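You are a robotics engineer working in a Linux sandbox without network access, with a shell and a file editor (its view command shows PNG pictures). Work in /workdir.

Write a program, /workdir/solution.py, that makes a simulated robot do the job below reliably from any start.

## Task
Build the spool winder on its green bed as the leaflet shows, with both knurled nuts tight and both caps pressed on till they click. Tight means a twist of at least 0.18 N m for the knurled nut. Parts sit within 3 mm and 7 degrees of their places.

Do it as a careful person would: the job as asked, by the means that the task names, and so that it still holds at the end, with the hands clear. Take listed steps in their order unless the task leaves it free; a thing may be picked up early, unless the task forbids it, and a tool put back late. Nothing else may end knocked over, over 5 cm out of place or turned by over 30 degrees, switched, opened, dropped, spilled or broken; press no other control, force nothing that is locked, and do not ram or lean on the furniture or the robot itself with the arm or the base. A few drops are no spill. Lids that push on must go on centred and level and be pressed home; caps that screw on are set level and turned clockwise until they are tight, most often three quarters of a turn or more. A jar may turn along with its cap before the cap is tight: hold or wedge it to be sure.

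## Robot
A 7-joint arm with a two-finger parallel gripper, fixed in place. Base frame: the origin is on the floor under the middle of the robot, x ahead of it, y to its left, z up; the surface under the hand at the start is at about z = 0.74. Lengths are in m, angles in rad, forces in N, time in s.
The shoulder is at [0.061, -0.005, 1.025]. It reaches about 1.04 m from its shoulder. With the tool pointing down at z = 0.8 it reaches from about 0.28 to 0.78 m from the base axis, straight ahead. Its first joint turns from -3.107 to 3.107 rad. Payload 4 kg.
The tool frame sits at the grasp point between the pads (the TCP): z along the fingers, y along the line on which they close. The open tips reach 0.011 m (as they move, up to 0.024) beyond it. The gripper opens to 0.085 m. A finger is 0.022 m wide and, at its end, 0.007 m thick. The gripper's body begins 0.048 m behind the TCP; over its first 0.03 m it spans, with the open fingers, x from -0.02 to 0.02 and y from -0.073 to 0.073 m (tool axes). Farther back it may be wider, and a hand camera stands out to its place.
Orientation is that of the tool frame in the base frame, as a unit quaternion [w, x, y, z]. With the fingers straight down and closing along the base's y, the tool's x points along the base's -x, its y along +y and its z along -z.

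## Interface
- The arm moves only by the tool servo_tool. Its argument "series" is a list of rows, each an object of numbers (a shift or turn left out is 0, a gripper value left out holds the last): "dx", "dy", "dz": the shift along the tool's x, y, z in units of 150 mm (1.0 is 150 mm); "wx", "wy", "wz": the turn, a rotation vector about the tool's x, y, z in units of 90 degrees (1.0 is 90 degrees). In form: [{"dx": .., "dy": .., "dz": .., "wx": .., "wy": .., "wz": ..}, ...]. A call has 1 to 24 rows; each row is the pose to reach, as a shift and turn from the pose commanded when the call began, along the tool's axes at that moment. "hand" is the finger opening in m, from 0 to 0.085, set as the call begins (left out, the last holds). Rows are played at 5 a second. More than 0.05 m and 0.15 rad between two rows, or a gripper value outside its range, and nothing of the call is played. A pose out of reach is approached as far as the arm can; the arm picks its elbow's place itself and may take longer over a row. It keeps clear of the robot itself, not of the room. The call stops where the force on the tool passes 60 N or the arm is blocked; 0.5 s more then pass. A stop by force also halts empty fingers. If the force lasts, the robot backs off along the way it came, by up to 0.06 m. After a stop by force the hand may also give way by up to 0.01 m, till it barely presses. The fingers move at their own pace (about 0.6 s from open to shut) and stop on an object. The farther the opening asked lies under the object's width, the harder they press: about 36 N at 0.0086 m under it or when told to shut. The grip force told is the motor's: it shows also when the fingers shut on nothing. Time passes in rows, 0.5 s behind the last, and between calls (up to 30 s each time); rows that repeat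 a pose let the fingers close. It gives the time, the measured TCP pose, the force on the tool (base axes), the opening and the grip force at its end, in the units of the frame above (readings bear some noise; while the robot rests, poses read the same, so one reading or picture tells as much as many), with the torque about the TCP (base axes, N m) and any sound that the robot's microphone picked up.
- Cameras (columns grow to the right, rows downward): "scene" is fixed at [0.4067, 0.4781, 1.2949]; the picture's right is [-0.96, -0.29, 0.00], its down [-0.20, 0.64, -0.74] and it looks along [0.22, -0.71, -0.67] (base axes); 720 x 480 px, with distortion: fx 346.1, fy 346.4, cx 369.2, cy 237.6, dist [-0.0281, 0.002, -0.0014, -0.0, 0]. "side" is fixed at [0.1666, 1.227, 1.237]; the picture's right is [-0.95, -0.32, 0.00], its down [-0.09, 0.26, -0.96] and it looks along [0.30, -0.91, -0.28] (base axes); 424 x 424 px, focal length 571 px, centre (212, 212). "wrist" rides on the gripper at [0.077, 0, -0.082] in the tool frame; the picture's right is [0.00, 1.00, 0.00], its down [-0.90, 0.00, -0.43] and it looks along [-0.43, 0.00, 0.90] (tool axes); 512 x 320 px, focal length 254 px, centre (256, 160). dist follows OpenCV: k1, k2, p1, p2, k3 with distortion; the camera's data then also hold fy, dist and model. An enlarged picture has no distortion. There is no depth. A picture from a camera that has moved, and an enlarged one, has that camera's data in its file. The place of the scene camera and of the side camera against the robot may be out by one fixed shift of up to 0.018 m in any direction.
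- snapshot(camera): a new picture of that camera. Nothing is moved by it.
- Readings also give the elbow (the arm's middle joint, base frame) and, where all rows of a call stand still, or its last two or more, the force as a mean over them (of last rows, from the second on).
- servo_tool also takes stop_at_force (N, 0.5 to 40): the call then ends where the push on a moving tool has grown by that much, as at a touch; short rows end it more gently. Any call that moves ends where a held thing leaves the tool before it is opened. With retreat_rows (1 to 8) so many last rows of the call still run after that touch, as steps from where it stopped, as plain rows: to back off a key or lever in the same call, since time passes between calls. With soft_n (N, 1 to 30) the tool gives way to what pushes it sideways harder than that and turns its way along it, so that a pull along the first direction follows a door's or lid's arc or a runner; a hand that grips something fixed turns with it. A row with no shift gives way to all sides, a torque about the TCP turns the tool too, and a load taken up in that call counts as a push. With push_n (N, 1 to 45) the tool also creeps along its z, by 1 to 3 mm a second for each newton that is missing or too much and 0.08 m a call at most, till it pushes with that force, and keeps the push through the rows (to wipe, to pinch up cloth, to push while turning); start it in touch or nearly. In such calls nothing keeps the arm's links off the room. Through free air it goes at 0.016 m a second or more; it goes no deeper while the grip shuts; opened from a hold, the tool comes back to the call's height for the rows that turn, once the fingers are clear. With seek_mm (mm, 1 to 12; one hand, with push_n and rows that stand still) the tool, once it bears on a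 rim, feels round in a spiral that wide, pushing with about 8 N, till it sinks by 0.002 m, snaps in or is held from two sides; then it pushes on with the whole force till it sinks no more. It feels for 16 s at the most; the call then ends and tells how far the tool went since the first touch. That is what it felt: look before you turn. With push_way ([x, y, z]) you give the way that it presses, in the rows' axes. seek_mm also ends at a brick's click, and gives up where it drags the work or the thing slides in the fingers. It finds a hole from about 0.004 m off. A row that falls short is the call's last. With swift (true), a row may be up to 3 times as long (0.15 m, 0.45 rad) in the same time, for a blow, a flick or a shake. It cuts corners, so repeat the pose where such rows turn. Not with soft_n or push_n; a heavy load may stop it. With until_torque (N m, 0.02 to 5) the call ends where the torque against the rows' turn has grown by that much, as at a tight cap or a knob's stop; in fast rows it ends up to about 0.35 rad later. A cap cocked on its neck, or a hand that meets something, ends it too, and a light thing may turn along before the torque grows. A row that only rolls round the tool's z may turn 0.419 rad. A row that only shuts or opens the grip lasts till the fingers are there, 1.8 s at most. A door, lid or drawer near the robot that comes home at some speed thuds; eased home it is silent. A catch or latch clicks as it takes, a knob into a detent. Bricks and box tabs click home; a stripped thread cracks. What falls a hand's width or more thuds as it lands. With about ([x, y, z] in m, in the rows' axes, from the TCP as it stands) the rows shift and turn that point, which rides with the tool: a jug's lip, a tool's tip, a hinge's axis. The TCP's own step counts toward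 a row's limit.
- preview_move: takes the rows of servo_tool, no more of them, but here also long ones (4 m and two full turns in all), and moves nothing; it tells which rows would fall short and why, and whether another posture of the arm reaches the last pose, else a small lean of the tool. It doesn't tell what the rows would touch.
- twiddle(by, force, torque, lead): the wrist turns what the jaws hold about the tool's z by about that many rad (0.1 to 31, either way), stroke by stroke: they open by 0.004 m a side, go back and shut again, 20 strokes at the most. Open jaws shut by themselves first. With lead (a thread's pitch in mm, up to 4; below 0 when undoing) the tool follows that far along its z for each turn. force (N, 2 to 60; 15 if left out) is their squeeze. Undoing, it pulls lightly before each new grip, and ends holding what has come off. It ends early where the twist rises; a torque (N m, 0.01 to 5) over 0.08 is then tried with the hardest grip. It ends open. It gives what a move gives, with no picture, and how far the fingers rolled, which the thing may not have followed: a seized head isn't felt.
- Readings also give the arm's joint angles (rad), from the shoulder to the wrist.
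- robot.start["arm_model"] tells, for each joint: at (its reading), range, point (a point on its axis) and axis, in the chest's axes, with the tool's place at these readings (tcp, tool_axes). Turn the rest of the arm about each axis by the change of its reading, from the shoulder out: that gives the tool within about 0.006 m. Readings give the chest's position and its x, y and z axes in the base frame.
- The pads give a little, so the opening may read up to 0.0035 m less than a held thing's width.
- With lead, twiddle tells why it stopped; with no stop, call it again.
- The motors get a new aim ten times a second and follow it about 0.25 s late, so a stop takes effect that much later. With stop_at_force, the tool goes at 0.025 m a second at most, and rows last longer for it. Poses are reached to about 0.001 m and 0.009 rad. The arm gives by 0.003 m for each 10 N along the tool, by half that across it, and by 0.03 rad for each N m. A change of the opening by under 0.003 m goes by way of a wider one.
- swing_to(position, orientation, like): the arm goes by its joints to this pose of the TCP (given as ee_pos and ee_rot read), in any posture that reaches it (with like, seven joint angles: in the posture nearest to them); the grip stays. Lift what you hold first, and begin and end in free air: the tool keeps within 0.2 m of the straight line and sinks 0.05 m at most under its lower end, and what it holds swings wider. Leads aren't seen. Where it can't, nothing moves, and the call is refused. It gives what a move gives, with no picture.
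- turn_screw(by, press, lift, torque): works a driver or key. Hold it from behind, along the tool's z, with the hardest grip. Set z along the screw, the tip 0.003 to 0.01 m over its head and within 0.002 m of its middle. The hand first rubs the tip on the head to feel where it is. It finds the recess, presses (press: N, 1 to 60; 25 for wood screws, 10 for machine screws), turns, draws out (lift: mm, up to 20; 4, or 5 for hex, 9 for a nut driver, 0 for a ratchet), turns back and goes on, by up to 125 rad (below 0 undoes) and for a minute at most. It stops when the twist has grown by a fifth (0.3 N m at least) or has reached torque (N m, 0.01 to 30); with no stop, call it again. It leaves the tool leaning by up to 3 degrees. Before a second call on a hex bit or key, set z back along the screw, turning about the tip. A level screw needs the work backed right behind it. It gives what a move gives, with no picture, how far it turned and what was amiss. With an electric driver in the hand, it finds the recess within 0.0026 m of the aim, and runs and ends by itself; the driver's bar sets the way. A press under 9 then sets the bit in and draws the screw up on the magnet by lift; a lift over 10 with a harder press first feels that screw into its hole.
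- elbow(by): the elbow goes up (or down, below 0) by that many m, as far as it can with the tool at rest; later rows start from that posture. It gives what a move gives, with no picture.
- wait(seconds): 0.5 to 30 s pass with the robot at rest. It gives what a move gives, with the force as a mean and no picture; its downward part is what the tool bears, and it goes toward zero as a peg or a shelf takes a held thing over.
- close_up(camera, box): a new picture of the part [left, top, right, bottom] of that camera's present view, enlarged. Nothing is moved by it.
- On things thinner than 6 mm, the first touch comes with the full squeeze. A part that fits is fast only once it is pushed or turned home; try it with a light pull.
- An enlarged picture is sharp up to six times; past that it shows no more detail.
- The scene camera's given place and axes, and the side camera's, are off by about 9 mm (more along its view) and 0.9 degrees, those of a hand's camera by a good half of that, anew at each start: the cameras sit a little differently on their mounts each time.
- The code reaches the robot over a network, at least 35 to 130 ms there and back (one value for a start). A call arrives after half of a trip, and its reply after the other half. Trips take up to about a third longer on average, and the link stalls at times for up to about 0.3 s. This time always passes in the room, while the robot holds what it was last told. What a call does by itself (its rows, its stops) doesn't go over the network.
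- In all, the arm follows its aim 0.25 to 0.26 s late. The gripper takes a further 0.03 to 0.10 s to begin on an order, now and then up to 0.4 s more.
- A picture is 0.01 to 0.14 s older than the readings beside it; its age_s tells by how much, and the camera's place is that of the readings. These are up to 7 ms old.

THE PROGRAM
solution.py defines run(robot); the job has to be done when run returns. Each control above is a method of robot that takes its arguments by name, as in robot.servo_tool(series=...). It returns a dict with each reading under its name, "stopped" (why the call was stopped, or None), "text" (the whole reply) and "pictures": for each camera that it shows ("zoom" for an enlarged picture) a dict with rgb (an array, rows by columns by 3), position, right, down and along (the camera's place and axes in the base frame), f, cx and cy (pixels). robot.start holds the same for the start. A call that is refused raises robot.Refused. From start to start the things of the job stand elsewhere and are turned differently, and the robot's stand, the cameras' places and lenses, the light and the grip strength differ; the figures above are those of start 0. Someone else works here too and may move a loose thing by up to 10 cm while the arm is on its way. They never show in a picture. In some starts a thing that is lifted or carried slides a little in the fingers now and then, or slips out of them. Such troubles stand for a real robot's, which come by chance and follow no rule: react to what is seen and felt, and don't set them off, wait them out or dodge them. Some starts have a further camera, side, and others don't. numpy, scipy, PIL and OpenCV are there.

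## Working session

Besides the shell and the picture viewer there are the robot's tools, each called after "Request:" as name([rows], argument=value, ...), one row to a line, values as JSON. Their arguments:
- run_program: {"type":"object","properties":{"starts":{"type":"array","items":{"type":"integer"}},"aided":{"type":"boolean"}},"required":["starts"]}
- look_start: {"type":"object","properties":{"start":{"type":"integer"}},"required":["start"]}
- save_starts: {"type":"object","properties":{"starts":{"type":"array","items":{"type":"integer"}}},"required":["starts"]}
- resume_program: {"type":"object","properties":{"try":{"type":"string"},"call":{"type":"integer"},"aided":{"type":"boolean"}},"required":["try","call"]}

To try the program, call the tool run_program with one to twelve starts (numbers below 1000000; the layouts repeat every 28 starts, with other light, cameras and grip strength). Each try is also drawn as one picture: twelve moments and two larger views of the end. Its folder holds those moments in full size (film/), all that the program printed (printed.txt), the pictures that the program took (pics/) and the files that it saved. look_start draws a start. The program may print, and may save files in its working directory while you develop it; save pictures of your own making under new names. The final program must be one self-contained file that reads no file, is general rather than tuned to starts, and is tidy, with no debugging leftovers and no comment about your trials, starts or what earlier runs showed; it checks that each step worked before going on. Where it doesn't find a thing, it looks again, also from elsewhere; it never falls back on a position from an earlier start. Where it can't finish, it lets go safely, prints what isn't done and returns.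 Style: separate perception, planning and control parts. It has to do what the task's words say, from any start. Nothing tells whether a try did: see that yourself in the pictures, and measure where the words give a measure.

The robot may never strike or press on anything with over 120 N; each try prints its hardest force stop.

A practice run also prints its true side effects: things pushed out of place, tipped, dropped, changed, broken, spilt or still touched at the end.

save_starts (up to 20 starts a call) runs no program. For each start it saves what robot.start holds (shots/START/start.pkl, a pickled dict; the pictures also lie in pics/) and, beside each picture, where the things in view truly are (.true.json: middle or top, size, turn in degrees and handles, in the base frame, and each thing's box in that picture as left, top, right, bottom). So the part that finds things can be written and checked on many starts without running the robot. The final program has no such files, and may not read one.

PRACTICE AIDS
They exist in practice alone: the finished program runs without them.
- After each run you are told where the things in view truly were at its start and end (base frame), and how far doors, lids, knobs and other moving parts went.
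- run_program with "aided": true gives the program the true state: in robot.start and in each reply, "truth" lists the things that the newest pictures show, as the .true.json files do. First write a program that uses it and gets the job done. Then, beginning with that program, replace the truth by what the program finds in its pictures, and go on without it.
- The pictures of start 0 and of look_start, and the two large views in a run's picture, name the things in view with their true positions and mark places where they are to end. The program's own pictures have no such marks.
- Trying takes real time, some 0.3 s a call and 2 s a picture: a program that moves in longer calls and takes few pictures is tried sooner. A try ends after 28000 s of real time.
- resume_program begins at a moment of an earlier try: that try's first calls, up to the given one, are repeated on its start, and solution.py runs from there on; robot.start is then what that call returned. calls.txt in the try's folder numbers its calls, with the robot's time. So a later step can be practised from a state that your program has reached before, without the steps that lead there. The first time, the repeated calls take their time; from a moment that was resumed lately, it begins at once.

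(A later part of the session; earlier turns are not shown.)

```bash
cd /workdir; cat src/60_job.py
```

```text
# ---------------------------------------------------------------------------
# Control: taking parts and putting them down
# ---------------------------------------------------------------------------

class Handler:
    """Picks parts up, keeps track of them in the fingers, and lets go of them."""

    def __init__(self, arm, scout):
        self.arm, self.scout, self.scene = arm, scout, scout.scene
        self.last_seen = self.scene.middle
        self.failed = []

    def plan(self, part, place, habit=None, *without):
        place = place if part.upright or part.kind.topples else None
        return plan_grasp(Space(self.arm.reach, self.scene, part, *without), part, place, habit, self.failed)

    def sight(self, part, reach, yaw_doubt):
        self.last_seen = part.middle
        if self.scout.measure(part, reach, yaw_doubt) is None:
            self.scene.loose.remove(part)
            raise Trouble("it is no longer where it was")

    def approach(self, part, place):
        """Hover before a part, looking again until the planned grasp stays the same; None if there is no room."""
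        arm, grasp = self.arm, None
        for look in range(4):
            former, grasp = grasp, self.plan(part, place, grasp)
            if grasp is None:
                break
            self.failed.append(grasp)
            arm.travel(self.scout.space, grasp.hover)
            self.failed.pop()
            if former is not None and grasp.unlike(former) < 0.12 or look == 3:
                break
            arm.grip(grasp.hold.grip.approach)
            self.sight(part, 0.006, 0.15 if part.kind.symmetry == 1 else np.pi)
        return grasp

    def take(self, part, place):
        """Close the fingers on a part; False if there is no room for them."""
        arm, grasp = self.arm, self.approach(part, place)
        if grasp is None:
            return False
        dev(' grasp heading %.0f tilt %.0f' % (np.degrees(heading_of(grasp.tool)), grasp.hold.tilt), 'lean %.0f' % np.degrees(part.pose.lean), grasp.hold.pose(np.array([grasp.hold.grip.x, 0, np.mean(grasp.hold.grip.span)]) * MM) * 1e3)  # DEV
        self.failed.append(grasp)
        arm.grip(grasp.hold.grip.approach)
        if not arm.feel(grasp.tool.p - arm.aim.p, 6, 0.005):
            raise Trouble("the fingers met something on the way down")
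        planned = part.middle
        self.sight(part, 0.004, 0.05)
        arm.settle(grasp.tool.shifted(part.middle - planned))
        arm.grip(0)
        self.scene.loose.remove(part)
        hold = arm.hold = grasp.hold
        arm.check_grip()
        view = self.scout.measure(part, 0.002, 0.05)
        if view is not None:
            hold.pose = arm.tool.inverse() @ part.pose.leaned(grasp.sway, part.middle)
        hold.seen = fit_held(part.kind, view or arm.look(part.hull, 0.008), hold.pose)[0]
        if view is None or not part.upright:
            hold.pose = hold.seen
        dev(' gripped', arm.opening, arm.reply['grip_force'], arm.force)  # DEV
        self.failed.pop()
        return True

    def lift(self, force):
        """Draw the held part straight up, over the pins if it is on the bed; False if that force does not free it."""
        arm = self.arm
        lowest = arm.load(arm.hold.kind.shape.hull)[:, 2].min()
        free = arm.feel(max(0.022, self.scene.is_over_bed(arm.load.p) * (TABLE + 0.09 - lowest)) * UP, force)
        arm.check_grip()
        return free

    def check_hold(self):
        """Look whether the held part has slid or swung in the fingers, and allow for it."""
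        arm, hold, shape = self.arm, self.arm.hold, self.arm.hold.kind.shape
        view = arm.look(arm.load(shape.hull), 0.008)
        seen, share = fit_held(hold.kind, view, hold.seen)
        change = seen @ hold.seen.inverse()
        slide = seen(shape.middle) - hold.seen(shape.middle)
        dev_held(arm, view, seen, share, slide, change)  # DEV
        if share > 0.45 and np.linalg.norm(rotvec(change.R)) > np.clip(2.6 * MM / shape.size, 0.03, 0.16):
            hold.pose, hold.seen = change @ hold.pose, seen
        elif share > 0.45 and np.linalg.norm(slide) > 0.7 * MM:
            hold.pose, hold.seen = hold.pose.shifted(slide), hold.seen.shifted(slide)

    def carry(self, goal, height):
        """Bring the held part to that height over a pose."""
        arm = self.arm
        arm.travel(self.scout.space, goal.shifted((height + 0.005) * UP) @ arm.hold.pose.inverse())
        self.check_hold()
        if arm.hold.kind.symmetry == 0 and goal.lean < 0.1:
            goal = Pose(goal.p, about_z(arm.load.yaw))
        above = goal.shifted(height * UP) @ arm.hold.pose.inverse()
        if np.linalg.norm(above.R - arm.aim.R) > 0.03:
            arm.travel(self.scout.space, above.shifted(0.005 * UP))
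        arm.move(above)
        arm.settle(above, arm.hold.pose.p)
        arm.check_grip()

    def park(self):
        """Put the held part on the table, or if there is no room on whatever is under it, and let go of it."""
        arm, space, kind = self.arm, self.scout.space, self.arm.hold.kind
        goal = plan_parking(space, arm.hold)
        dev(' park', goal and goal.p, goal and 'lean %.0f' % np.degrees(goal.lean))  # DEV
        if goal is None or not arm.can_travel(space, goal.shifted(0.03 * UP) @ arm.hold.pose.inverse()):
            return self.set_down()
        self.carry(goal, 0.025)
        arm.feel(-0.034 * UP, 4, 0.003)
        arm.check_grip()
        part = Part(kind, Pose([*arm.load.p[:2], TABLE], about_z(arm.load.yaw)))
        stands = arm.load.lean < 0.1
        self.let_go()
        if stands and not kind.topples:
            self.scene.loose.insert(0, part)

    def set_down(self):
        """Lower the held part straight down till it touches, and let go of it."""
        arm = self.arm
        arm.feel((TABLE - 0.005 - arm.load(arm.hold.kind.shape.hull)[:, 2].min()) * UP, 4, 0.005)
        self.let_go()

    def let_go(self):
        """Ease off, open the fingers and draw them straight up."""
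        arm = self.arm
        self.last_seen, released = arm.load.p, arm.hold.grip.released
        arm.ease()
        arm.hold = None
        arm.grip(released)
        self.rise()

    def rise(self):
        arm = self.arm
        arm.feel(0.03 * UP, 10, 0.005)
        lifts = (arm.aim.shifted(height * UP) for height in (0.05, 0.035, 0.02))
        arm.move(next(filter(arm.reach.allows, lifts), arm.aim))
        arm.unwind(Reach.ROLL_LIMIT - 0.1)

    def make_room(self, part, place):
        """Move away a neighbour that leaves no room to grasp a part, or else draw the part into the open."""
        others = [other for other in self.scene.loose if other is not part and not other.kind.stand]
        for other in sorted(others, key=lambda other: np.linalg.norm(other.middle - part.middle))[:3]:
            if (np.linalg.norm(other.middle - part.middle) < 0.1 and self.plan(part, place, None, other) is not None
                    and self.take(other, None) and self.lift(20)):
                return self.park()
        self.drag(part)

    def drag(self, part):
        """Press the shut finger tips lightly on a part and draw it away; it has to be looked for afterwards."""
        arm, space = self.arm, self.scout.space
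        self.scene.loose.remove(part)
        self.last_seen, plan = part.middle, plan_drag(self.scout.space, part)
        if plan is None:
            raise Trouble("there is no room to grasp it")
        tool, shift = plan
        dev(' drag ', part.middle * 1e3, shift * 1e3, 'heading %.0f' % np.degrees(heading_of(tool)))  # DEV
        arm.grip(0)
        arm.travel(space, tool.shifted(0.08 * UP))
        if not arm.feel(-0.086 * UP, 4, 0.003):
            dev('  pressed', (arm.tool.p - tool.p) * 1e3, arm.force)  # DEV
            arm.move(arm.aim.shifted(-1.6 * MM * UP))
            dev('  pressed', (arm.tool.p - tool.p) * 1e3, arm.force)  # DEV
            arm.feel(shift, 15, 0.003)
            dev('  dragged', (arm.tool.p - tool.p) * 1e3, arm.force)  # DEV
        self.last_seen = arm.tool.p
        self.rise()

    def clear(self):
        """After trouble, get the hand empty and clear of everything."""
        arm = self.arm
        arm.aim = arm.tool
        if arm.holds and (arm.load.p[2] > TABLE + 0.1 or self.lift(8)):
            self.park()
        elif arm.holds:
            self.let_go()
        else:
            if arm.hold is not None:
                self.last_seen = arm.tool.p
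            arm.hold = None
            arm.grip(arm.opening + 0.009)
            self.rise()


# ---------------------------------------------------------------------------
# Control: fitting a part that is held over its seat
# ---------------------------------------------------------------------------

class Fitter:
    """Slides, screws or presses the held part onto a seat, where its foot is to stand at the height `floor`."""

    TIGHT, TIGHTENING = 0.21, 0.28       # N m: the twist that a nut has to bear, and the most that is asked for
    LEVER = 0.0115                       # the twist that the pads hand on to a nut for each N of their squeeze
    PITCH = 1.25

    def __init__(self, arm, seat, spot):
        self.arm, self.seat, self.spot = arm, seat, spot
        self.tight = False
        arm.sounds.clear()

    @property
    def height(self):
        """How far the held part stands over its seat, in mm."""
        return (self.arm.load.p[2] - self.spot[2]) / MM

    @property
    def fast(self):
        """Whether the part has been fastened as its seat asks."""
        clicked = self.arm.sounds.count("snap") > self.arm.sounds.count("pop")
        return {"slide": True, "screw": self.tight, "press": clicked}[self.seat.fastening]

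    def fit(self):
        {"slide": self.slide_on, "screw": self.screw_on, "press": self.press_on}[self.seat.fastening]()

    def lower(self, force=6):
        """Lower the held part until it bears on something, and tell its height then."""
        self.arm.feel(-(self.height + 2.5) * MM * UP, force, 0.003)
        self.arm.check_grip()
        dev(' lowered', (self.arm.load.p - self.spot) * 1e3, self.arm.force)  # DEV
        return self.height

    def push(self, poses, force, **options):
        """Pass through those poses while pushing straight down."""
        return self.arm.play(poses, push_n=force, push_way=(-self.arm.aim.R[2]).tolist(), **options)

    def seek(self):
        """Feel round for the pin under the held part."""
        self.push([self.arm.aim] * 3, 8, seek_mm=4)

    def wiggle(self, angle):
        """Turn the held part to and fro under a light push."""
        arm = self.arm
        self.push([arm.aim.turned(angle * np.sin(phase), arm.load.p) for phase in np.linspace(0, 2 * np.pi, 21)[1:]], 5)

    def slide_on(self):
        seat = self.seat
        for attempt in range(6):
            if self.lower(8 if attempt else 6) < 2:
                return
            if attempt in (2, 4) and seat.kind.symmetry:
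                self.wiggle(seat.kind.play)
            elif attempt in (1, 3):
                self.seek()
        if self.height > seat.entry - seat.z - 4:
            raise Trouble("it does not go on")

    def press_on(self):
        for _ in range(3):
            if self.lower() > 3 and self.lower(8) > 3:
                self.seek()
            for force in (14, 20):
                if not self.fast and self.height < 4.5:
                    self.push([self.arm.aim] * 5, force)
                    dev(' pressed', force, self.height, self.arm.force)  # DEV
            if self.fast:
                return
        raise Trouble("it does not click")

    def screw_on(self):
        """Turn the nut onto its stud in one long stroke, try it with a light pull, and tighten it."""
        arm = self.arm
        for attempt in range(3):
            self.lower()
            if attempt:
                self.seek()
            start = arm.aim
            self.push([arm.aim] * 4, 4)
            for _ in range(2):
                self.push([arm.aim.turned(-0.15 * k, arm.load.p) for k in range(1, 16)], 4)
            caught = not arm.feel(0.004 * UP, 4, 0.001)
            dev(' caught', caught, self.height, arm.force)  # DEV
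            arm.check_grip()
            if caught:
                return self.tighten()
            arm.move(arm.aim.shifted(0.004 * UP), start.shifted(0.008 * UP))
        raise Trouble("its thread does not catch")

    def tighten(self):
        """Run down a nut that is on its thread till the twist has twice shown it to be tight."""
        arm, grip = self.arm, self.arm.hold.grip
        height, rises = float(np.clip(self.height, 0, 8)), 0
        torque = float(np.clip(self.LEVER * arm.reply["grip_force"], self.TIGHT, self.TIGHTENING))
        arm.ease()
        for _ in range(8):
            self.centre(grip, height)
            arm.run("twiddle", by=2.5 if rises else 31, force=15, torque=torque, lead=self.PITCH)
            dev(' twiddled', torque, (arm.load.p - self.spot) * 1e3, arm.reply['joint angles'][6])  # DEV
            if arm.said("shut on nothing"):
                raise Trouble("it came off its stud")
            height = float(np.clip(self.height, 0, height))
            if arm.said("twist at the wrist rose"):
                height, rises = 0.0, rises + 1
                self.tight = rises > 1 or self.resists(grip)
            if self.tight:
                return
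        raise Trouble("it does not get tight")

    def centre(self, grip, height):
        """Set the open fingers upright round a nut at that height on its stud."""
        arm = self.arm
        arm.grip(grip.approach)
        arm.unwind(2.0)
        tcp = self.spot + ((height + grip.floor) * MM + tip_reach(grip.width * MM)) * UP
        goal = Pose(tcp, tool_axes(heading_of(arm.tool)))
        arm.move(goal, stop_at_force=8)
        arm.settle(goal)
        arm.hold.pose = goal.inverse() @ Pose(self.spot + height * MM * UP)

    def resists(self, grip):
        """Whether the nut bears the twist that counts as tight."""
        arm = self.arm
        self.centre(grip, 0.0)
        arm.grip(0)
        arm.check_grip()
        start, lack = arm.aim, self.TIGHT - arm.twist
        if lack > 0:
            arm.play([start.turned(-0.025 * k) for k in range(1, 13)], until_torque=max(lack, 0.02))
        dev(' tight?', lack, wrap(arm.tool.yaw - start.yaw), arm.reply['moment'])  # DEV
        return lack <= 0 or arm.said("the torque grew")


# ---------------------------------------------------------------------------
# The job
# ---------------------------------------------------------------------------

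class Step:
    """One part's way to its seat: it is looked at and moved until it is seen there and known to be fast."""

    MOST_MOVES = 20

    def __init__(self, handler, seat):
        self.handler, self.arm, self.scout, self.scene = handler, handler.arm, handler.scout, handler.scene
        self.seat, self.place = seat, place_of(seat, self.scene)
        self.goal = self.place.poses[0]
        self.fitter = Fitter(self.arm, seat, self.goal.p)
        self.may_be_seated = False
        handler.failed.clear()

    def carry_out(self):
        troubled = False
        for _ in range(self.MOST_MOVES):
            try:
                if troubled:
                    self.handler.clear()
                troubled = False
                part = self.locate()
                if self.is_on_seat(part) and self.is_fitted(part):
                    self.scene.loose.remove(part)
                    self.scene.built.append(part)
                    return
                self.move(part)
            except Trouble as trouble:
                troubled = True
                print(f"{self.seat.kind.name}: {trouble}")
                dev('TROUBLE', trouble); dev_truth(self.arm, self.seat.kind)  # DEV
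        raise Trouble(f"the {self.seat.kind.name} could not be fitted")

    def locate(self):
        kind, scene = self.seat.kind, self.scene
        if scene.lacks(kind) and self.may_be_seated:
            part = self.scout.find_seated(kind, self.goal)
            if part is not None:
                scene.loose.insert(0, part)
        self.may_be_seated = False
        part = self.scout.find(kind, self.handler.last_seen)
        if part is None:
            raise Trouble("it was not found")
        return part

    def is_on_seat(self, part):
        return part.pose.lean < 0.05 + part.kind.sag and np.linalg.norm(level(part.pose.p - self.goal.p)) < 3 * MM

    def is_fitted(self, part):
        symmetry = part.kind.symmetry
        askew = symmetry in (1, 2) and abs(wrap(part.pose.yaw - self.scene.bed.yaw, 2 * np.pi / symmetry)) > 0.095
        return part.pose.p[2] - self.goal.p[2] < 3.5 * MM and not askew and self.fitter.fast

    def move(self, part):
        """Take the part to its seat or, if no grasp does for that, to a place from where one will."""
        handler, arm = self.handler, self.arm
        upright, may_be_threaded = part.upright, self.seat.fastening == "screw" and self.is_on_seat(part)
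        if not handler.take(part, self.place):
            return handler.make_room(part, self.place)
        if not handler.lift(5 if may_be_threaded else 20):
            if not may_be_threaded:
                raise Trouble("it does not come free")
            self.may_be_seated = True
            self.fitter.tighten()
            return handler.let_go()
        goal = plan_release(self.scout.space, arm.hold, self.place)[1]
        if goal is None or not (upright or part.kind.topples):
            return handler.park()
        handler.carry(goal, self.place.rise)
        if arm.hold.tilt > self.place.most_tilt + 12:
            return handler.park()
        self.goal, self.may_be_seated = goal, True
        self.fitter.fit()
        handler.let_go()


def withdraw(handler):
    """Leave the hand empty and well above the bed."""
    arm, scout = handler.arm, handler.scout
    for _ in range(3):
        try:
            handler.clear()
            arm.travel(scout.space, scout.lookout(scout.LOOKOUTS[0], known_free=True))
            return
        except Trouble as trouble:
            print(f"withdrawing: {trouble}")
    if arm.holds:
        handler.set_down()


def run(robot):
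    robot = Counting(robot)  # DEV
    arm = Arm(robot)
    scout = Scout(arm)
    try:
        scout.find_bed()
    except Trouble as trouble:
        print(f"Nothing is built: {trouble}.")
        return
    handler = Handler(arm, scout)
    try:
        scout.survey()
        dev_compare(scout.scene)  # DEV
        for seat in LEAFLET:
            dev_save(handler); dev('=====', seat.kind.name)  # DEV
            Step(handler, seat).carry_out()
        print("The spool winder is built.")
    except Trouble as trouble:
        lacking = ", ".join(seat.kind.name for seat in LEAFLET[len(scout.scene.built):])
        print(f"Stopped, since {trouble}. Not fitted: {lacking}.")
    withdraw(handler)
    dev_end(handler)  # DEV
```

```bash
cd /workdir; cat src/25_kit.py; cat src/50_arm.py
```

```text
# ---------------------------------------------------------------------------
# The kit. Lengths in mm; the bed's frame stands on the table under the large
# gear's pin, with x along the row of pins.
# ---------------------------------------------------------------------------

BED_TOP = 12
PINS = {  # x, y, height over the bed, radius, radius of the flat top
    "left stud": (-51, 0, 32, 4.0, 3.0), "axle": (0, 0, 62, 3.7, 2.8), "idler pin": (58, 0, 14.8, 2.7, 1.85),
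    "spindle pin": (94.4, 0, 19.8, 2.7, 1.85), "right stud": (143, 0, 32, 4.0, 3.0),
    "cone pin": (136.9, 60.9, 44.7, 4.7, 3.2),
}
SOCKET = (67, 66.8)
BOLTS = ((-60, -31), (171.1, -31), (171.1, 81.9), (-60, 79.9))
PLATE = Solid(rectangle(249, 129), 0, BED_TOP, at=(55.5, 25))
SOCKET_SOLIDS = (Solid(8.7, BED_TOP, BED_TOP + 13.7, at=SOCKET),
                 Solid(4.8, BED_TOP, BED_TOP + 13.7, at=SOCKET, hole=True))
BOLT_SOLIDS = tuple(Solid(3.45, BED_TOP, BED_TOP + 2, at=at) for at in BOLTS)
BED_PINS = Shape(*SOCKET_SOLIDS, *(Solid(r, BED_TOP, BED_TOP + h, at=(x, y)) for x, y, h, r, _ in PINS.values()))
BED = Shape(PLATE, *BED_PINS.solids, *BOLT_SOLIDS)
BED_MARKS = Shape(*SOCKET_SOLIDS, *(Solid(3.45, BED_TOP + 1.8, BED_TOP + 2, at=at) for at in BOLTS),
                  *(Solid(r, BED_TOP + h - 0.1, BED_TOP + h, at=(x, y)) for x, y, h, _, r in PINS.values()))
BED_MIDDLE = np.array([*PLATE.at, 0.0])

PAINTS = {  # mean and spread of log red/green, log blue/green and log brightness, against the table's
    "table": ((0, 0, -0.1), (0.02, 0.02, 0.35)), "green": ((-0.06, -0.14, -0.2), (0.04, 0.035, 0.3)),
    "white": ((0.1, -0.07, 0.2), (0.03, 0.03, 0.25)), "cream": ((0.12, -0.2, 0.1), (0.04, 0.045, 0.3)),
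    "black": ((0.08, -0.05, -1.3), (0.07, 0.06, 0.45)), "brown": ((0.4, -0.29, -0.75), (0.07, 0.06, 0.25)),
    "tan": ((0.32, -0.39, -0.25), (0.04, 0.06, 0.3)), "gold": ((0.25, -0.78, -0.25), (0.08, 0.2, 0.4)),
    "red": ((0.82, -0.12, -0.6), (0.2, 0.06, 0.3)), "blue": ((-0.18, 0.26, -0.35), (0.08, 0.08, 0.3)),
    "purple": ((0.35, 0.35, -0.65), (0.08, 0.12, 0.3)),
}


@dataclass(eq=False)
class Grip:
    """A way to hold a part."""

    width: float                 # between the pads
    span: tuple                  # the heights between which the part has that width
    floor: float                 # height of the finger tips over the foot of the upright part
    closing: tuple = ()          # directions (degrees, the part's frame) in which the pads may close; else any
    x: float = 0.0               # where along the part
    margin: float = 12.0         # by how much the open fingers are wider
    endwise: bool = False        # the pads close along the part's axis

    @property
    def approach(self):
        return min(self.width + self.margin, 85) * MM

    @property
    def released(self):
        return min(self.width + min(self.margin, 9), 85) * MM


@dataclass(eq=False)
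class Kind:
    """A sort of part: how it looks and how it is held."""

    name: str
    shape: Shape
    paints: tuple
    grips: tuple
    symmetry: int = 0            # times that it looks the same in a turn; 0 if it is round
    teeth: int = 0
    detail: Shape = None         # the small feature that tells its yaw
    bare: int = 0                # how many of its last solids are unpainted steel
    stand: Shape = None          # what it is laid out on
    rest: float = 0.0            # height of its foot over the table there
    most_tilt: float = 25.0      # degrees that the tool may lean when it is fitted
    play: float = 0.14           # radians by which it is turned to and fro to make it drop into place
    sag: float = 0.0             # radians by which it tips on its seat till it is capped
    reversible: bool = False     # the same either way up
    topples: bool = False        # too slender to stand on the table

    def steady(self, way):
        """The lean in that direction from which it safely rocks back onto its foot."""
        centre = self.shape.middle if self.bare else self.shape.centre
        tipping = np.arctan2((self.shape.solids[0].corners - centre) @ way, centre[2]).max()
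        return max(0.55 * tipping, tipping - 0.35)

    @cached_property
    def rated_grips(self):
        """Its grips, and for a squat part one on its ends, each also for tight places, with their costs."""
        height = self.shape.height / MM
        grips = self.grips + (Grip(height, (0, height), 0, endwise=True),) * bool(height < 45 and self.symmetry != 1)
        return [(25 * rank + cost, replace(grip, margin=margin))
                for rank, grip in enumerate(grips) for margin, cost in ((12, 0), (6, 60))]

    @property
    def painted(self):
        return [s for s in self.shape.solids[:len(self.shape.solids) - self.bare] if not s.hole]


def bore(radius, height, x=0.0):
    return Solid(radius, 0, height, at=(x, 0), hole=True)


def crank_plate():
    side = [(38.7, 4.4), (37.2, 7.7), (33.7, 9.3), (-7.2, 13.65), (-29.4, 13.65), (-32.9, 12.15), (-34.4, 8.65)]
    return Solid(side + [(x, -y) for x, y in side[::-1]], 0, 10.2, at=(20, 0))


def cap(radius, height, bore_radius):
    return Shape(Solid(radius, 0, 9), Solid(radius, 9, 11.9, creases=()), Solid(radius, 11.9, height, 0.58, creases=()),
                 bore(bore_radius, 9))


BOTH = ("top", "foot")
DRIVE = Solid(rectangle(14.2, 14.2), 44.3, 54)
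EYE = Ring(56.8, 5.9, 1.25)
LARGE_GEAR = Kind(
    "large gear",
    Shape(Solid(cogs(30, 33.2, 38.15, 0.64, 0.24), 0, 9), Solid(10.6, 9, 44.3, creases=BOTH), DRIVE, bore(4.25, 54)),
    ("cream", "white"), (Grip(21.2, (20, 44), 20), Grip(76.2, (0, 9), 2, tuple(range(6, 180, 12)))),
    symmetry=2, teeth=30, detail=Shape(DRIVE))
MEDIUM_GEAR = Kind(
    "medium gear",
    Shape(Solid(cogs(18, 18.7, 23.65, 0.68, 0.2), 0, 9), Solid(8.55, 9, 15.1, creases=BOTH), bore(3.4, 15.1)),
    ("blue",), (Grip(47, (0, 9), 2, tuple(range(10, 180, 20))),), symmetry=18, teeth=18)
SPINDLE_GEAR = Kind(
    "spindle gear",
    Shape(Solid(cogs(12, 11.6, 16.4, 0.7, 0.21), 0, 9), Solid(6.7, 9, 24.5, creases=BOTH), Solid(3.4, 24.5, 73.2)),
    ("red",), (Grip(14, (12, 24), 12), Grip(6.8, (40, 60), 42)), symmetry=12, teeth=12, bare=1, play=0.2)
SPACER = Kind("spacer", Shape(Solid(8.2, 0, 16), bore(4.9, 16)), ("black",), (Grip(16.4, (1, 15), 3),),
              reversible=True)
CONE_DISC = Kind("cone disc", Shape(Solid(23.7, 0, 9.8), bore(5.95, 9.8)), ("brown",), (Grip(47.4, (0, 10), 2),),
                 reversible=True)
BRIDGE = Kind(
    "gear bridge",
    Shape(Solid(rectangle(221.6, 33.6), 0, 8.2), bore(4.9, 8.2, -97), bore(11.9, 8.2, -46), bore(8.8, 8.2, 48.4),
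          bore(4.9, 8.2, 97)),
    ("white", "cream"), tuple(Grip(33.6, (0, 8), -3, (90,), x) for x in (0, 20, -20)), symmetry=1,
    stand=Shape(*(Solid(rectangle(14, 54), 0, 12, at=(x, 0)) for x in (-70, 70))), rest=12, play=0.03,
    reversible=True)
NUT = Kind("knurled nut", Shape(Solid(8.5, 0, 4, creases=()), Solid(12.45, 4, 13.9), bore(5, 13.9)),
           ("gold",), (Grip(25, (4, 14), 4.5),), most_tilt=0)
GUIDE = Kind(
    "thread guide",
    Shape(Solid(4, 0, 12, creases=()), Solid(6.6, 12, 47.4, creases=("foot",)),
          Solid(6.6, 47.4, 51.1, 0.35, creases=()), EYE),
    ("gold",), (Grip(13.2, (24, 46), 24),), symmetry=2, detail=Shape(EYE), bare=1,
    stand=Shape(Solid(23, 0, 14)), rest=2, most_tilt=48, topples=True)
CRANK = Kind(
    "crank handle",
    Shape(crank_plate(), Solid(rectangle(15.7, 15.7), 0, 10.2, hole=True),
          Solid(6, 10.2, 32, 1.41, at=(48.1, 0), creases=()), Solid(8.48, 32, 39.5, 0.72, at=(48.1, 0), creases=())),
    ("black", "brown"),
    (Grip(27.3, (0, 10), 2, (90,)), Grip(73.1, (0, 10), 2, (0,), 22.15), Grip(25, (0, 10), 2, (90,), 33)),
    symmetry=1, sag=0.11)
SPOOL = Kind(
    "bare spool",
    Shape(Solid(14.9, 0, 3), Solid(8.4, 3, 37, creases=()), Solid(14.9, 37, 40.1, creases=()), bore(4.1, 40.1)),
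    ("tan", "brown"), (Grip(29.8, (36, 41), 22),), reversible=True)
CONE = Kind(
    "silk cone",
    Shape(Solid(20.8, 0, 5, creases=()), Solid(20.7, 5, 65.5, 0.7, creases=()),
          Solid(9.6, 65.5, 73, 0.875, creases=("foot",))),
    ("purple", "tan"), (Grip(33, (48, 58), 48),))
CRANK_CAP = Kind("crank cap", cap(10.4, 15.2, 4.5), ("gold",), (Grip(20.8, (1, 12), 3),), most_tilt=0)
SPOOL_CAP = Kind("spool cap", cap(8.4, 14.9, 4.2), ("red",), (Grip(16.8, (1, 12), 3),), most_tilt=0)


@dataclass(eq=False)
class Seat:
    """Where a part belongs: its foot in the bed's frame, and the height at which it begins to slide on."""

    kind: Kind
    x: float
    y: float
    z: float
    entry: float
    fastening: str = "slide"


LEAFLET = (
    Seat(LARGE_GEAR, 0, 0, 0, 62), Seat(MEDIUM_GEAR, 58, 0, 0, 15), Seat(SPINDLE_GEAR, 94.4, 0, 0, 20),
    Seat(SPACER, -51, 0, 0, 32), Seat(SPACER, 143, 0, 0, 32), Seat(CONE_DISC, 136.9, 60.9, 0, 45),
    Seat(BRIDGE, 46, 0, 16, 74),
    Seat(NUT, -51, 0, 24, 32, "screw"), Seat(NUT, 143, 0, 24, 32, "screw"), Seat(GUIDE, *SOCKET, 2, 14),
    Seat(CRANK, 0, 0, 44.3, 62), Seat(SPOOL, 94.4, 0, 24.5, 74), Seat(CONE, 136.9, 60.9, 10, 45),
    Seat(CRANK_CAP, 0, 0, 54.5, 62, "press"), Seat(SPOOL_CAP, 94.4, 0, 66.4, 74, "press"),
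)
KINDS = tuple(dict.fromkeys(seat.kind for seat in LEAFLET))


# ---------------------------------------------------------------------------
# Control: the arm, the hand and its camera
# ---------------------------------------------------------------------------

class Trouble(Exception):
    """A step did not work out."""


class Arm:
    """Moves the tool to poses in the base frame and keeps the newest readings."""

    def __init__(self, robot):
        self.robot = robot
        self.reach = Reach(robot.start)
        self.sounds = []
        self.note(robot.start)
        self.aim = self.tool
        self.hold = None
        self.mount, self.tint = Pose(), None
        self.camera_on_tool = self.tool.inverse() @ View(robot.start["pictures"]["wrist"], Pose()).given
        self.lens = robot.start["pictures"]["wrist"]

    def note(self, reply):
        w, x, y, z = reply["ee_rot"]
        self.reply = reply
        self.tool = Pose(reply["ee_pos"], Rotation.from_quat([x, y, z, w]).as_matrix())
        self.opening = float(np.clip(reply["grip_width"], 0, 0.085))
        self.force, self.twist = np.array(reply["ft_force"]), reply["moment"][2]
        self.sounds += [word for line in reply["text"].splitlines() if line.startswith("heard:")
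                        for word in re.findall("[a-z]+", line)[1:]]
        dev_reply(reply)  # DEV

    def said(self, words):
        return words in self.reply["text"]

    def call(self, control, **arguments):
        try:
            return getattr(self.robot, control)(**arguments)
        except self.robot.Refused as refusal:
            raise Trouble(f"the robot refused {control}: {refusal}") from refusal

    def run(self, control, **arguments):
        """Call a control that moves the tool by itself."""
        self.note(self.call(control, **arguments))
        self.aim = self.tool

    def play(self, poses, **options):
        """Pass through those poses; False if the robot stopped on the way."""
        for first in range(0, len(poses), 24):
            chunk, back = poses[first:first + 24], self.aim.inverse()
            steps = [back @ pose for pose in chunk]
            series = [dict(zip(("dx", "dy", "dz", "wx", "wy", "wz"),
                               np.r_[step.p / 0.15, rotvec(step.R) / (np.pi / 2)].tolist())) for step in steps]
            self.note(self.call("servo_tool", series=series, **options))
            self.aim = chunk[-1]
            if self.reply["stopped"] and "row's line" in self.reply["stopped"]:
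                line = unit(chunk[-1].p - back.inverse().p)
                nearest = min(chunk, key=lambda pose: np.linalg.norm(pose.p - self.tool.p))
                self.aim = nearest.shifted(line * np.dot(self.tool.p - nearest.p, line))
            elif (self.reply["stopped"] or "push_n" in options or "soft_n" in options
                  or self.said("now the measured") or self.said("out of reach")):
                self.aim = self.tool
            if self.reply["stopped"] or self.said("out of reach"):
                return False
        return True

    def move(self, *waypoints, **options):
        """Go through the waypoints in straight lines, easing into and out of each. Wide turns are made in stages."""
        poses = [self.aim]
        for goal in waypoints:
            count = self.reach.steps(poses[-1], goal, 0.02, 0.09)
            shares = np.arange(1, count + 1) / count
            poses += self.reach.between(poses[-1], goal, shares ** 2 * (3 - 2 * shares))
        poses.append(waypoints[-1])
        turning = np.cumsum([np.abs(rotvec(a.R.T @ b.R)) @ [3, 3, 1] for a, b in zip(poses, poses[1:])])
        stages = turning // (turning[-1] / max(1, np.ceil(turning[-1] / 1.8)) + 1e-3)
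        for _, stage in groupby(zip(stages, poses[1:]), key=lambda row: row[0]):
            if not self.play([pose for _, pose in stage], **options):
                return False
            if turning[-1] > 0.3:
                self.raise_elbow()
        return True

    def raise_elbow(self):
        """Bring the elbow back up if the tool's turning has swung it out to one side."""
        aside = about_z(self.reach.bearing(self.reach.wrist(self.tool)))[:, 1]
        if abs(aside @ (self.reply["elbow"] - self.reach.shoulder)) > 0.075:
            dev('  elbow', aside @ (self.reply["elbow"] - self.reach.shoulder), np.array(self.reply['joint angles']))  # DEV
            self.note(self.call("elbow", by=0.3))

    def unwind(self, most):
        """Turn the tool back in place if it has rolled by more than that angle."""
        joint = self.reply["joint angles"][6]
        roll = joint + wrap(self.reach.roll(self.tool) - joint)
        excess = roll - np.clip(roll, -most, most)
        if excess:
            dev('  unwind', roll, joint)  # DEV
            self.play([self.aim.turned(-angle) for angle in np.linspace(0, excess, int(abs(excess) / 0.1) + 3)])
            self.raise_elbow()

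    @property
    def balls(self):
        balls = hand_balls(round(self.opening / MM))
        return balls if self.hold is None else np.r_[balls, self.hold.balls]

    @property
    def load(self):
        """The pose of the part in the hand."""
        return self.tool @ self.hold.pose

    @property
    def holds(self):
        return self.hold is not None and abs(self.opening / MM + 1 - self.hold.grip.width) < 4.5

    def check_grip(self):
        if self.hold is not None and not self.holds:
            raise Trouble("it is not in the fingers")

    def can_travel(self, space, goal):
        return space.route(self.balls, self.aim, goal) is not None

    def travel(self, space, goal):
        """Go to a pose by a clear way."""
        path = space.route(self.balls, self.aim, goal)
        if path is None:
            raise Trouble("there is no clear way")
        arrived = self.move(*path)
        self.check_grip()
        if arrived and np.linalg.norm(self.tool.p - goal.p) > 2 * MM:
            self.aim = self.tool
            arrived = self.move(goal)
        if not arrived or np.linalg.norm(self.tool.p - goal.p) > 5 * MM:
            raise Trouble("the arm was stopped on its way")

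    def feel(self, shift, force, stride=0.004, **options):
        """Shift the tool slowly; False if it met that force on the way."""
        count = max(1, int(np.ceil(np.linalg.norm(shift) / stride)))
        return self.play([self.aim.shifted(shift * k / count) for k in range(1, count + 1)],
                         stop_at_force=force, **options)

    def settle(self, goal, point=(0, 0, 0)):
        """Take out what the arm's tracking leaves between a point of the tool and its goal."""
        for _ in range(3):
            miss = goal(point) - self.tool(point)
            if np.linalg.norm(miss[:2]) < 0.6 * MM and abs(miss[2]) < 1.5 * MM:
                break
            corrected = self.aim.shifted(miss)
            self.play([corrected.shifted(2 * MM * UP), corrected])

    def ease(self):
        """Give way to a push or pull along the vertical."""
        load = np.sign(self.force[2]) * np.clip(abs(self.force[2]) - 2, 0, 30)
        self.play([self.aim.shifted(0.3 * MM * load * UP)] * 2)

    def grip(self, opening):
        self.play([self.aim] * 4, hand=float(np.clip(opening, 0, 0.085)))

    def swing(self, goal):
        """Go to a pose by the joints, into the posture with the elbow up."""
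        x, y, z, w = Rotation.from_matrix(goal.R).as_quat().tolist()
        self.run("swing_to", position=goal.p.tolist(), orientation=[w, x, y, z],
                 like=[float(angle) for angle in self.reach.posture(goal)])

    def looking_pose(self, point, axes, distance):
        """The tool's pose with those axes that has the point in the clear part of the picture."""
        camera = self.camera_on_tool
        return Pose(point - axes @ camera(distance * unit(np.array([0, -0.15, 1]))), axes)

    def overlook(self, point, distance):
        """A pose within reach for looking down on a point as steeply as can be, or None."""
        poses = (self.looking_pose(point, tool_axes(np.pi, np.radians(tilt)), distance) for tilt in (20, 12, 5, -2, -9))
        return next(filter(self.reach.allows, poses), None)

    def look(self, points=None, margin=0.0):
        """A picture from the hand, enlarged to show those points and a margin round them."""
        size = np.array(self.lens["rgb"].shape[1::-1])
        centre, half = size / 2, size / 2
        if points is not None:
            local = (self.tool @ self.camera_on_tool @ self.mount).inverse()(points)
            depth = np.maximum(local[:, 2:], 0.02)
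            pixels = local[:, :2] / depth * self.lens["f"] + [self.lens["cx"], self.lens["cy"]]
            low, high = np.clip(pixels.min(0), 0, size), np.clip(pixels.max(0), 0, size)
            needed = (high - low) / 2 + margin * self.lens["f"] / depth.mean()
            half = np.array([8, 5]) * np.clip(np.ceil((needed / [8, 5]).max()), 6, size[1] // 10)
            centre = np.clip((low + high) / 2, half, size - half)
        box = np.r_[np.round(centre) - half, np.round(centre) + half].astype(int).tolist()
        picture = self.call("close_up", camera="wrist", box=box)["pictures"]["zoom"]
        view = View(picture, self.mount, opening=self.opening, tint=self.tint)
        self.tool = view.tool = view.given @ self.camera_on_tool.inverse()
        return view
```

```bash
cd /workdir; ls runs/033_start6; grep -n "=====" runs/033_start6/printed.txt; awk '/===== crank cap/,/===== spool cap/' runs/033_start6/printed.txt | cut -c1-220 | head -120
```

```text
calls.txt
ck_0075.pkl
ck_0107.pkl
ck_0196.pkl
ck_0222.pkl
ck_0303.pkl
ck_0330.pkl
ck_0361.pkl
ck_0386.pkl
ck_0476.pkl
ck_0530.pkl
ck_0736.pkl
ck_0852.pkl
ck_1013.pkl
ck_1035.pkl
ck_1292.pkl
film
film.png
log.txt
map.png
pics
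printed.txt
solution.py
study0143.jpg
study0143.pkl
study0256.jpg
study0256.pkl
study0276.jpg
study0276.pkl
study0423.jpg
study0423.pkl
study0567.jpg
study0567.pkl
study0606.jpg
study0606.pkl
study0640.jpg
study0640.pkl
study0693.jpg
study0693.pkl
study0769.jpg
study0769.pkl
study0816.jpg
study0816.pkl
study0887.jpg
study0887.pkl
study0918.jpg
study0918.pkl
study0956.jpg
study0956.pkl
study1068.jpg
study1068.pkl
study1095.jpg
study1095.pkl
study1123.jpg
study1123.pkl
study1326.jpg
study1326.pkl
v0005.jpg
v0005.pkl
v0028.jpg
v0028.pkl
v0029.jpg
v0029.pkl
v0030.jpg
v0030.pkl
v0031.jpg
v0031.pkl
v0032.jpg
v0032.pkl
v0033.jpg
v0033.pkl
v0034.jpg
v0034.pkl
v0035.jpg
v0035.pkl
v0036.jpg
v0036.pkl
v0037.jpg
v0037.pkl
v0038.jpg
v0038.pkl
v0039.jpg
v0039.pkl
v0040.jpg
v0040.pkl
v0041.jpg
v0041.pkl
v0042.jpg
v0042.pkl
v0044.jpg
v0044.pkl
v0045.jpg
v0045.pkl
v0046.jpg
v0046.pkl
v0048.jpg
v0048.pkl
v0050.jpg
v0050.pkl
v0051.jpg
v0051.pkl
v0053.jpg
v0053.pkl
v0054.jpg
v0054.pkl
v0056.jpg
v0056.pkl
v0058.jpg
v0058.pkl
v0060.jpg
v0060.pkl
v0062.jpg
v0062.pkl
v0064.jpg
v0064.pkl
v0066.jpg
v0066.pkl
v0068.jpg
v0068.pkl
v0071.jpg
v0071.pkl
v0073.jpg
v0073.pkl
v0075.jpg
v0075.pkl
v0079.jpg
v0079.pkl
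v0083.jpg
v0083.pkl
v0085.jpg
v0085.pkl
v0088.jpg
v0088.pkl
v0107.jpg
v0107.pkl
v0111.jpg
v0111.pkl
v0115.jpg
v0115.pkl
v0119.jpg
v0119.pkl
v0131.jpg
v0131.pkl
v0147.jpg
v0147.pkl
v0151.jpg
v0151.pkl
v0156.jpg
v0156.pkl
v0161.jpg
v0161.pkl
v0170.jpg
v0170.pkl
v0174.jpg
v0174.pkl
v0179.jpg
v0179.pkl
v0182.jpg
v0182.pkl
v0196.jpg
v0196.pkl
v0200.jpg
v0200.pkl
v0204.jpg
v0204.pkl
v0208.jpg
v0208.pkl
v0212.jpg
v0212.pkl
v0222.jpg
v0222.pkl
v0226.jpg
v0226.pkl
v0230.jpg
v0230.pkl
v0235.jpg
v0235.pkl
v0245.jpg
v0245.pkl
v0261.jpg
v0261.pkl
v0282.jpg
v0282.pkl
v0286.jpg
v0286.pkl
v0290.jpg
v0290.pkl
v0295.jpg
v0295.pkl
v0303.jpg
v0303.pkl
v0307.jpg
v0307.pkl
v0311.jpg
v0311.pkl
v0316.jpg
v0316.pkl
v0320.jpg
v0320.pkl
v0330.jpg
v0330.pkl
v0337.jpg
v0337.pkl
v0341.jpg
v0341.pkl
v0346.jpg
v0346.pkl
v0353.jpg
v0353.pkl
v0361.jpg
v0361.pkl
v0366.jpg
v0366.pkl
v0370.jpg
v0370.pkl
v0374.jpg
v0374.pkl
v0378.jpg
v0378.pkl
v0386.jpg
v0386.pkl
v0389.jpg
v0389.pkl
v0393.jpg
v0393.pkl
v0397.jpg
v0397.pkl
v0411.jpg
v0411.pkl
v0427.jpg
v0427.pkl
v0431.jpg
v0431.pkl
v0434.jpg
v0434.pkl
v0439.jpg
v0439.pkl
v0476.jpg
v0476.pkl
v0479.jpg
v0479.pkl
v0483.jpg
v0483.pkl
v0488.jpg
v0488.pkl
v0493.jpg
v0493.pkl
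v0530.jpg
v0530.pkl
v0533.jpg
v0533.pkl
v0537.jpg
v0537.pkl
v0542.jpg
v0542.pkl
v0554.jpg
v0554.pkl
v0558.jpg
v0558.pkl
v0570.jpg
v0570.pkl
v0574.jpg
v0574.pkl
v0578.jpg
v0578.pkl
v0582.jpg
v0582.pkl
v0593.jpg
v0593.pkl
v0597.jpg
v0597.pkl
v0609.jpg
v0609.pkl
v0613.jpg
v0613.pkl
v0618.jpg
v0618.pkl
v0621.jpg
v0621.pkl
v0632.jpg
v0632.pkl
v0645.jpg
v0645.pkl
v0649.jpg
v0649.pkl
v0654.jpg
v0654.pkl
v0665.jpg
v0665.pkl
v0674.jpg
v0674.pkl
v0680.jpg
v0680.pkl
v0683.jpg
v0683.pkl
v0698.jpg
v0698.pkl
v0702.jpg
v0702.pkl
v0706.jpg
v0706.pkl
v0709.jpg
v0709.pkl
v0717.jpg
v0717.pkl
v0720.jpg
v0720.pkl
v0724.jpg
v0724.pkl
v0726.jpg
v0726.pkl
v0729.jpg
v0729.pkl
v0736.jpg
v0736.pkl
v0739.jpg
v0739.pkl
v0743.jpg
v0743.pkl
v0745.jpg
v0745.pkl
v0758.jpg
v0758.pkl
v0772.jpg
v0772.pkl
v0776.jpg
v0776.pkl
v0780.jpg
v0780.pkl
v0790.jpg
v0790.pkl
v0803.jpg
v0803.pkl
v0823.jpg
v0823.pkl
v0827.jpg
v0827.pkl
v0832.jpg
v0832.pkl
v0835.jpg
v0835.pkl
v0852.jpg
v0852.pkl
v0855.jpg
v0855.pkl
v0859.jpg
v0859.pkl
v0864.jpg
v0864.pkl
v0876.jpg
v0876.pkl
v0905.jpg
v0905.pkl
v0922.jpg
v0922.pkl
v0926.jpg
v0926.pkl
v0931.jpg
v0931.pkl
v0934.jpg
v0934.pkl
v0946.jpg
v0946.pkl
v0959.jpg
v0959.pkl
v0963.jpg
v0963.pkl
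v0965.jpg
v0965.pkl
v0976.jpg
v0976.pkl
v0991.jpg
v0991.pkl
v0995.jpg
v0995.pkl
v1000.jpg
v1000.pkl
v1004.jpg
v1004.pkl
v1013.jpg
v1013.pkl
v1017.jpg
v1017.pkl
v1021.jpg
v1021.pkl
v1025.jpg
v1025.pkl
v1028.jpg
v1028.pkl
v1035.jpg
v1035.pkl
v1038.jpg
v1038.pkl
v1042.jpg
v1042.pkl
v1046.jpg
v1046.pkl
v1057.jpg
v1057.pkl
v1073.jpg
v1073.pkl
v1077.jpg
v1077.pkl
v1084.jpg
v1084.pkl
v1100.jpg
v1100.pkl
v1104.jpg
v1104.pkl
v1111.jpg
v1111.pkl
v1126.jpg
v1126.pkl
v1130.jpg
v1130.pkl
v1134.jpg
v1134.pkl
v1139.jpg
v1139.pkl
v1151.jpg
v1151.pkl
v1155.jpg
v1155.pkl
v1160.jpg
v1160.pkl
v1163.jpg
v1163.pkl
v1181.jpg
v1181.pkl
v1190.jpg
v1190.pkl
v1194.jpg
v1194.pkl
v1198.jpg
v1198.pkl
v1201.jpg
v1201.pkl
v1219.jpg
v1219.pkl
v1229.jpg
v1229.pkl
v1233.jpg
v1233.pkl
v1237.jpg
v1237.pkl
v1241.jpg
v1241.pkl
v1259.jpg
v1259.pkl
v1268.jpg
v1268.pkl
v1272.jpg
v1272.pkl
v1277.jpg
v1277.pkl
v1280.jpg
v1280.pkl
v1292.jpg
v1292.pkl
v1295.jpg
v1295.pkl
v1299.jpg
v1299.pkl
v1303.jpg
v1303.pkl
v1314.jpg
v1314.pkl
v1329.jpg
v1329.pkl
v1333.jpg
v1333.pkl
v1337.jpg
v1337.pkl
v1340.jpg
v1340.pkl
v1348.jpg
v1348.pkl
```

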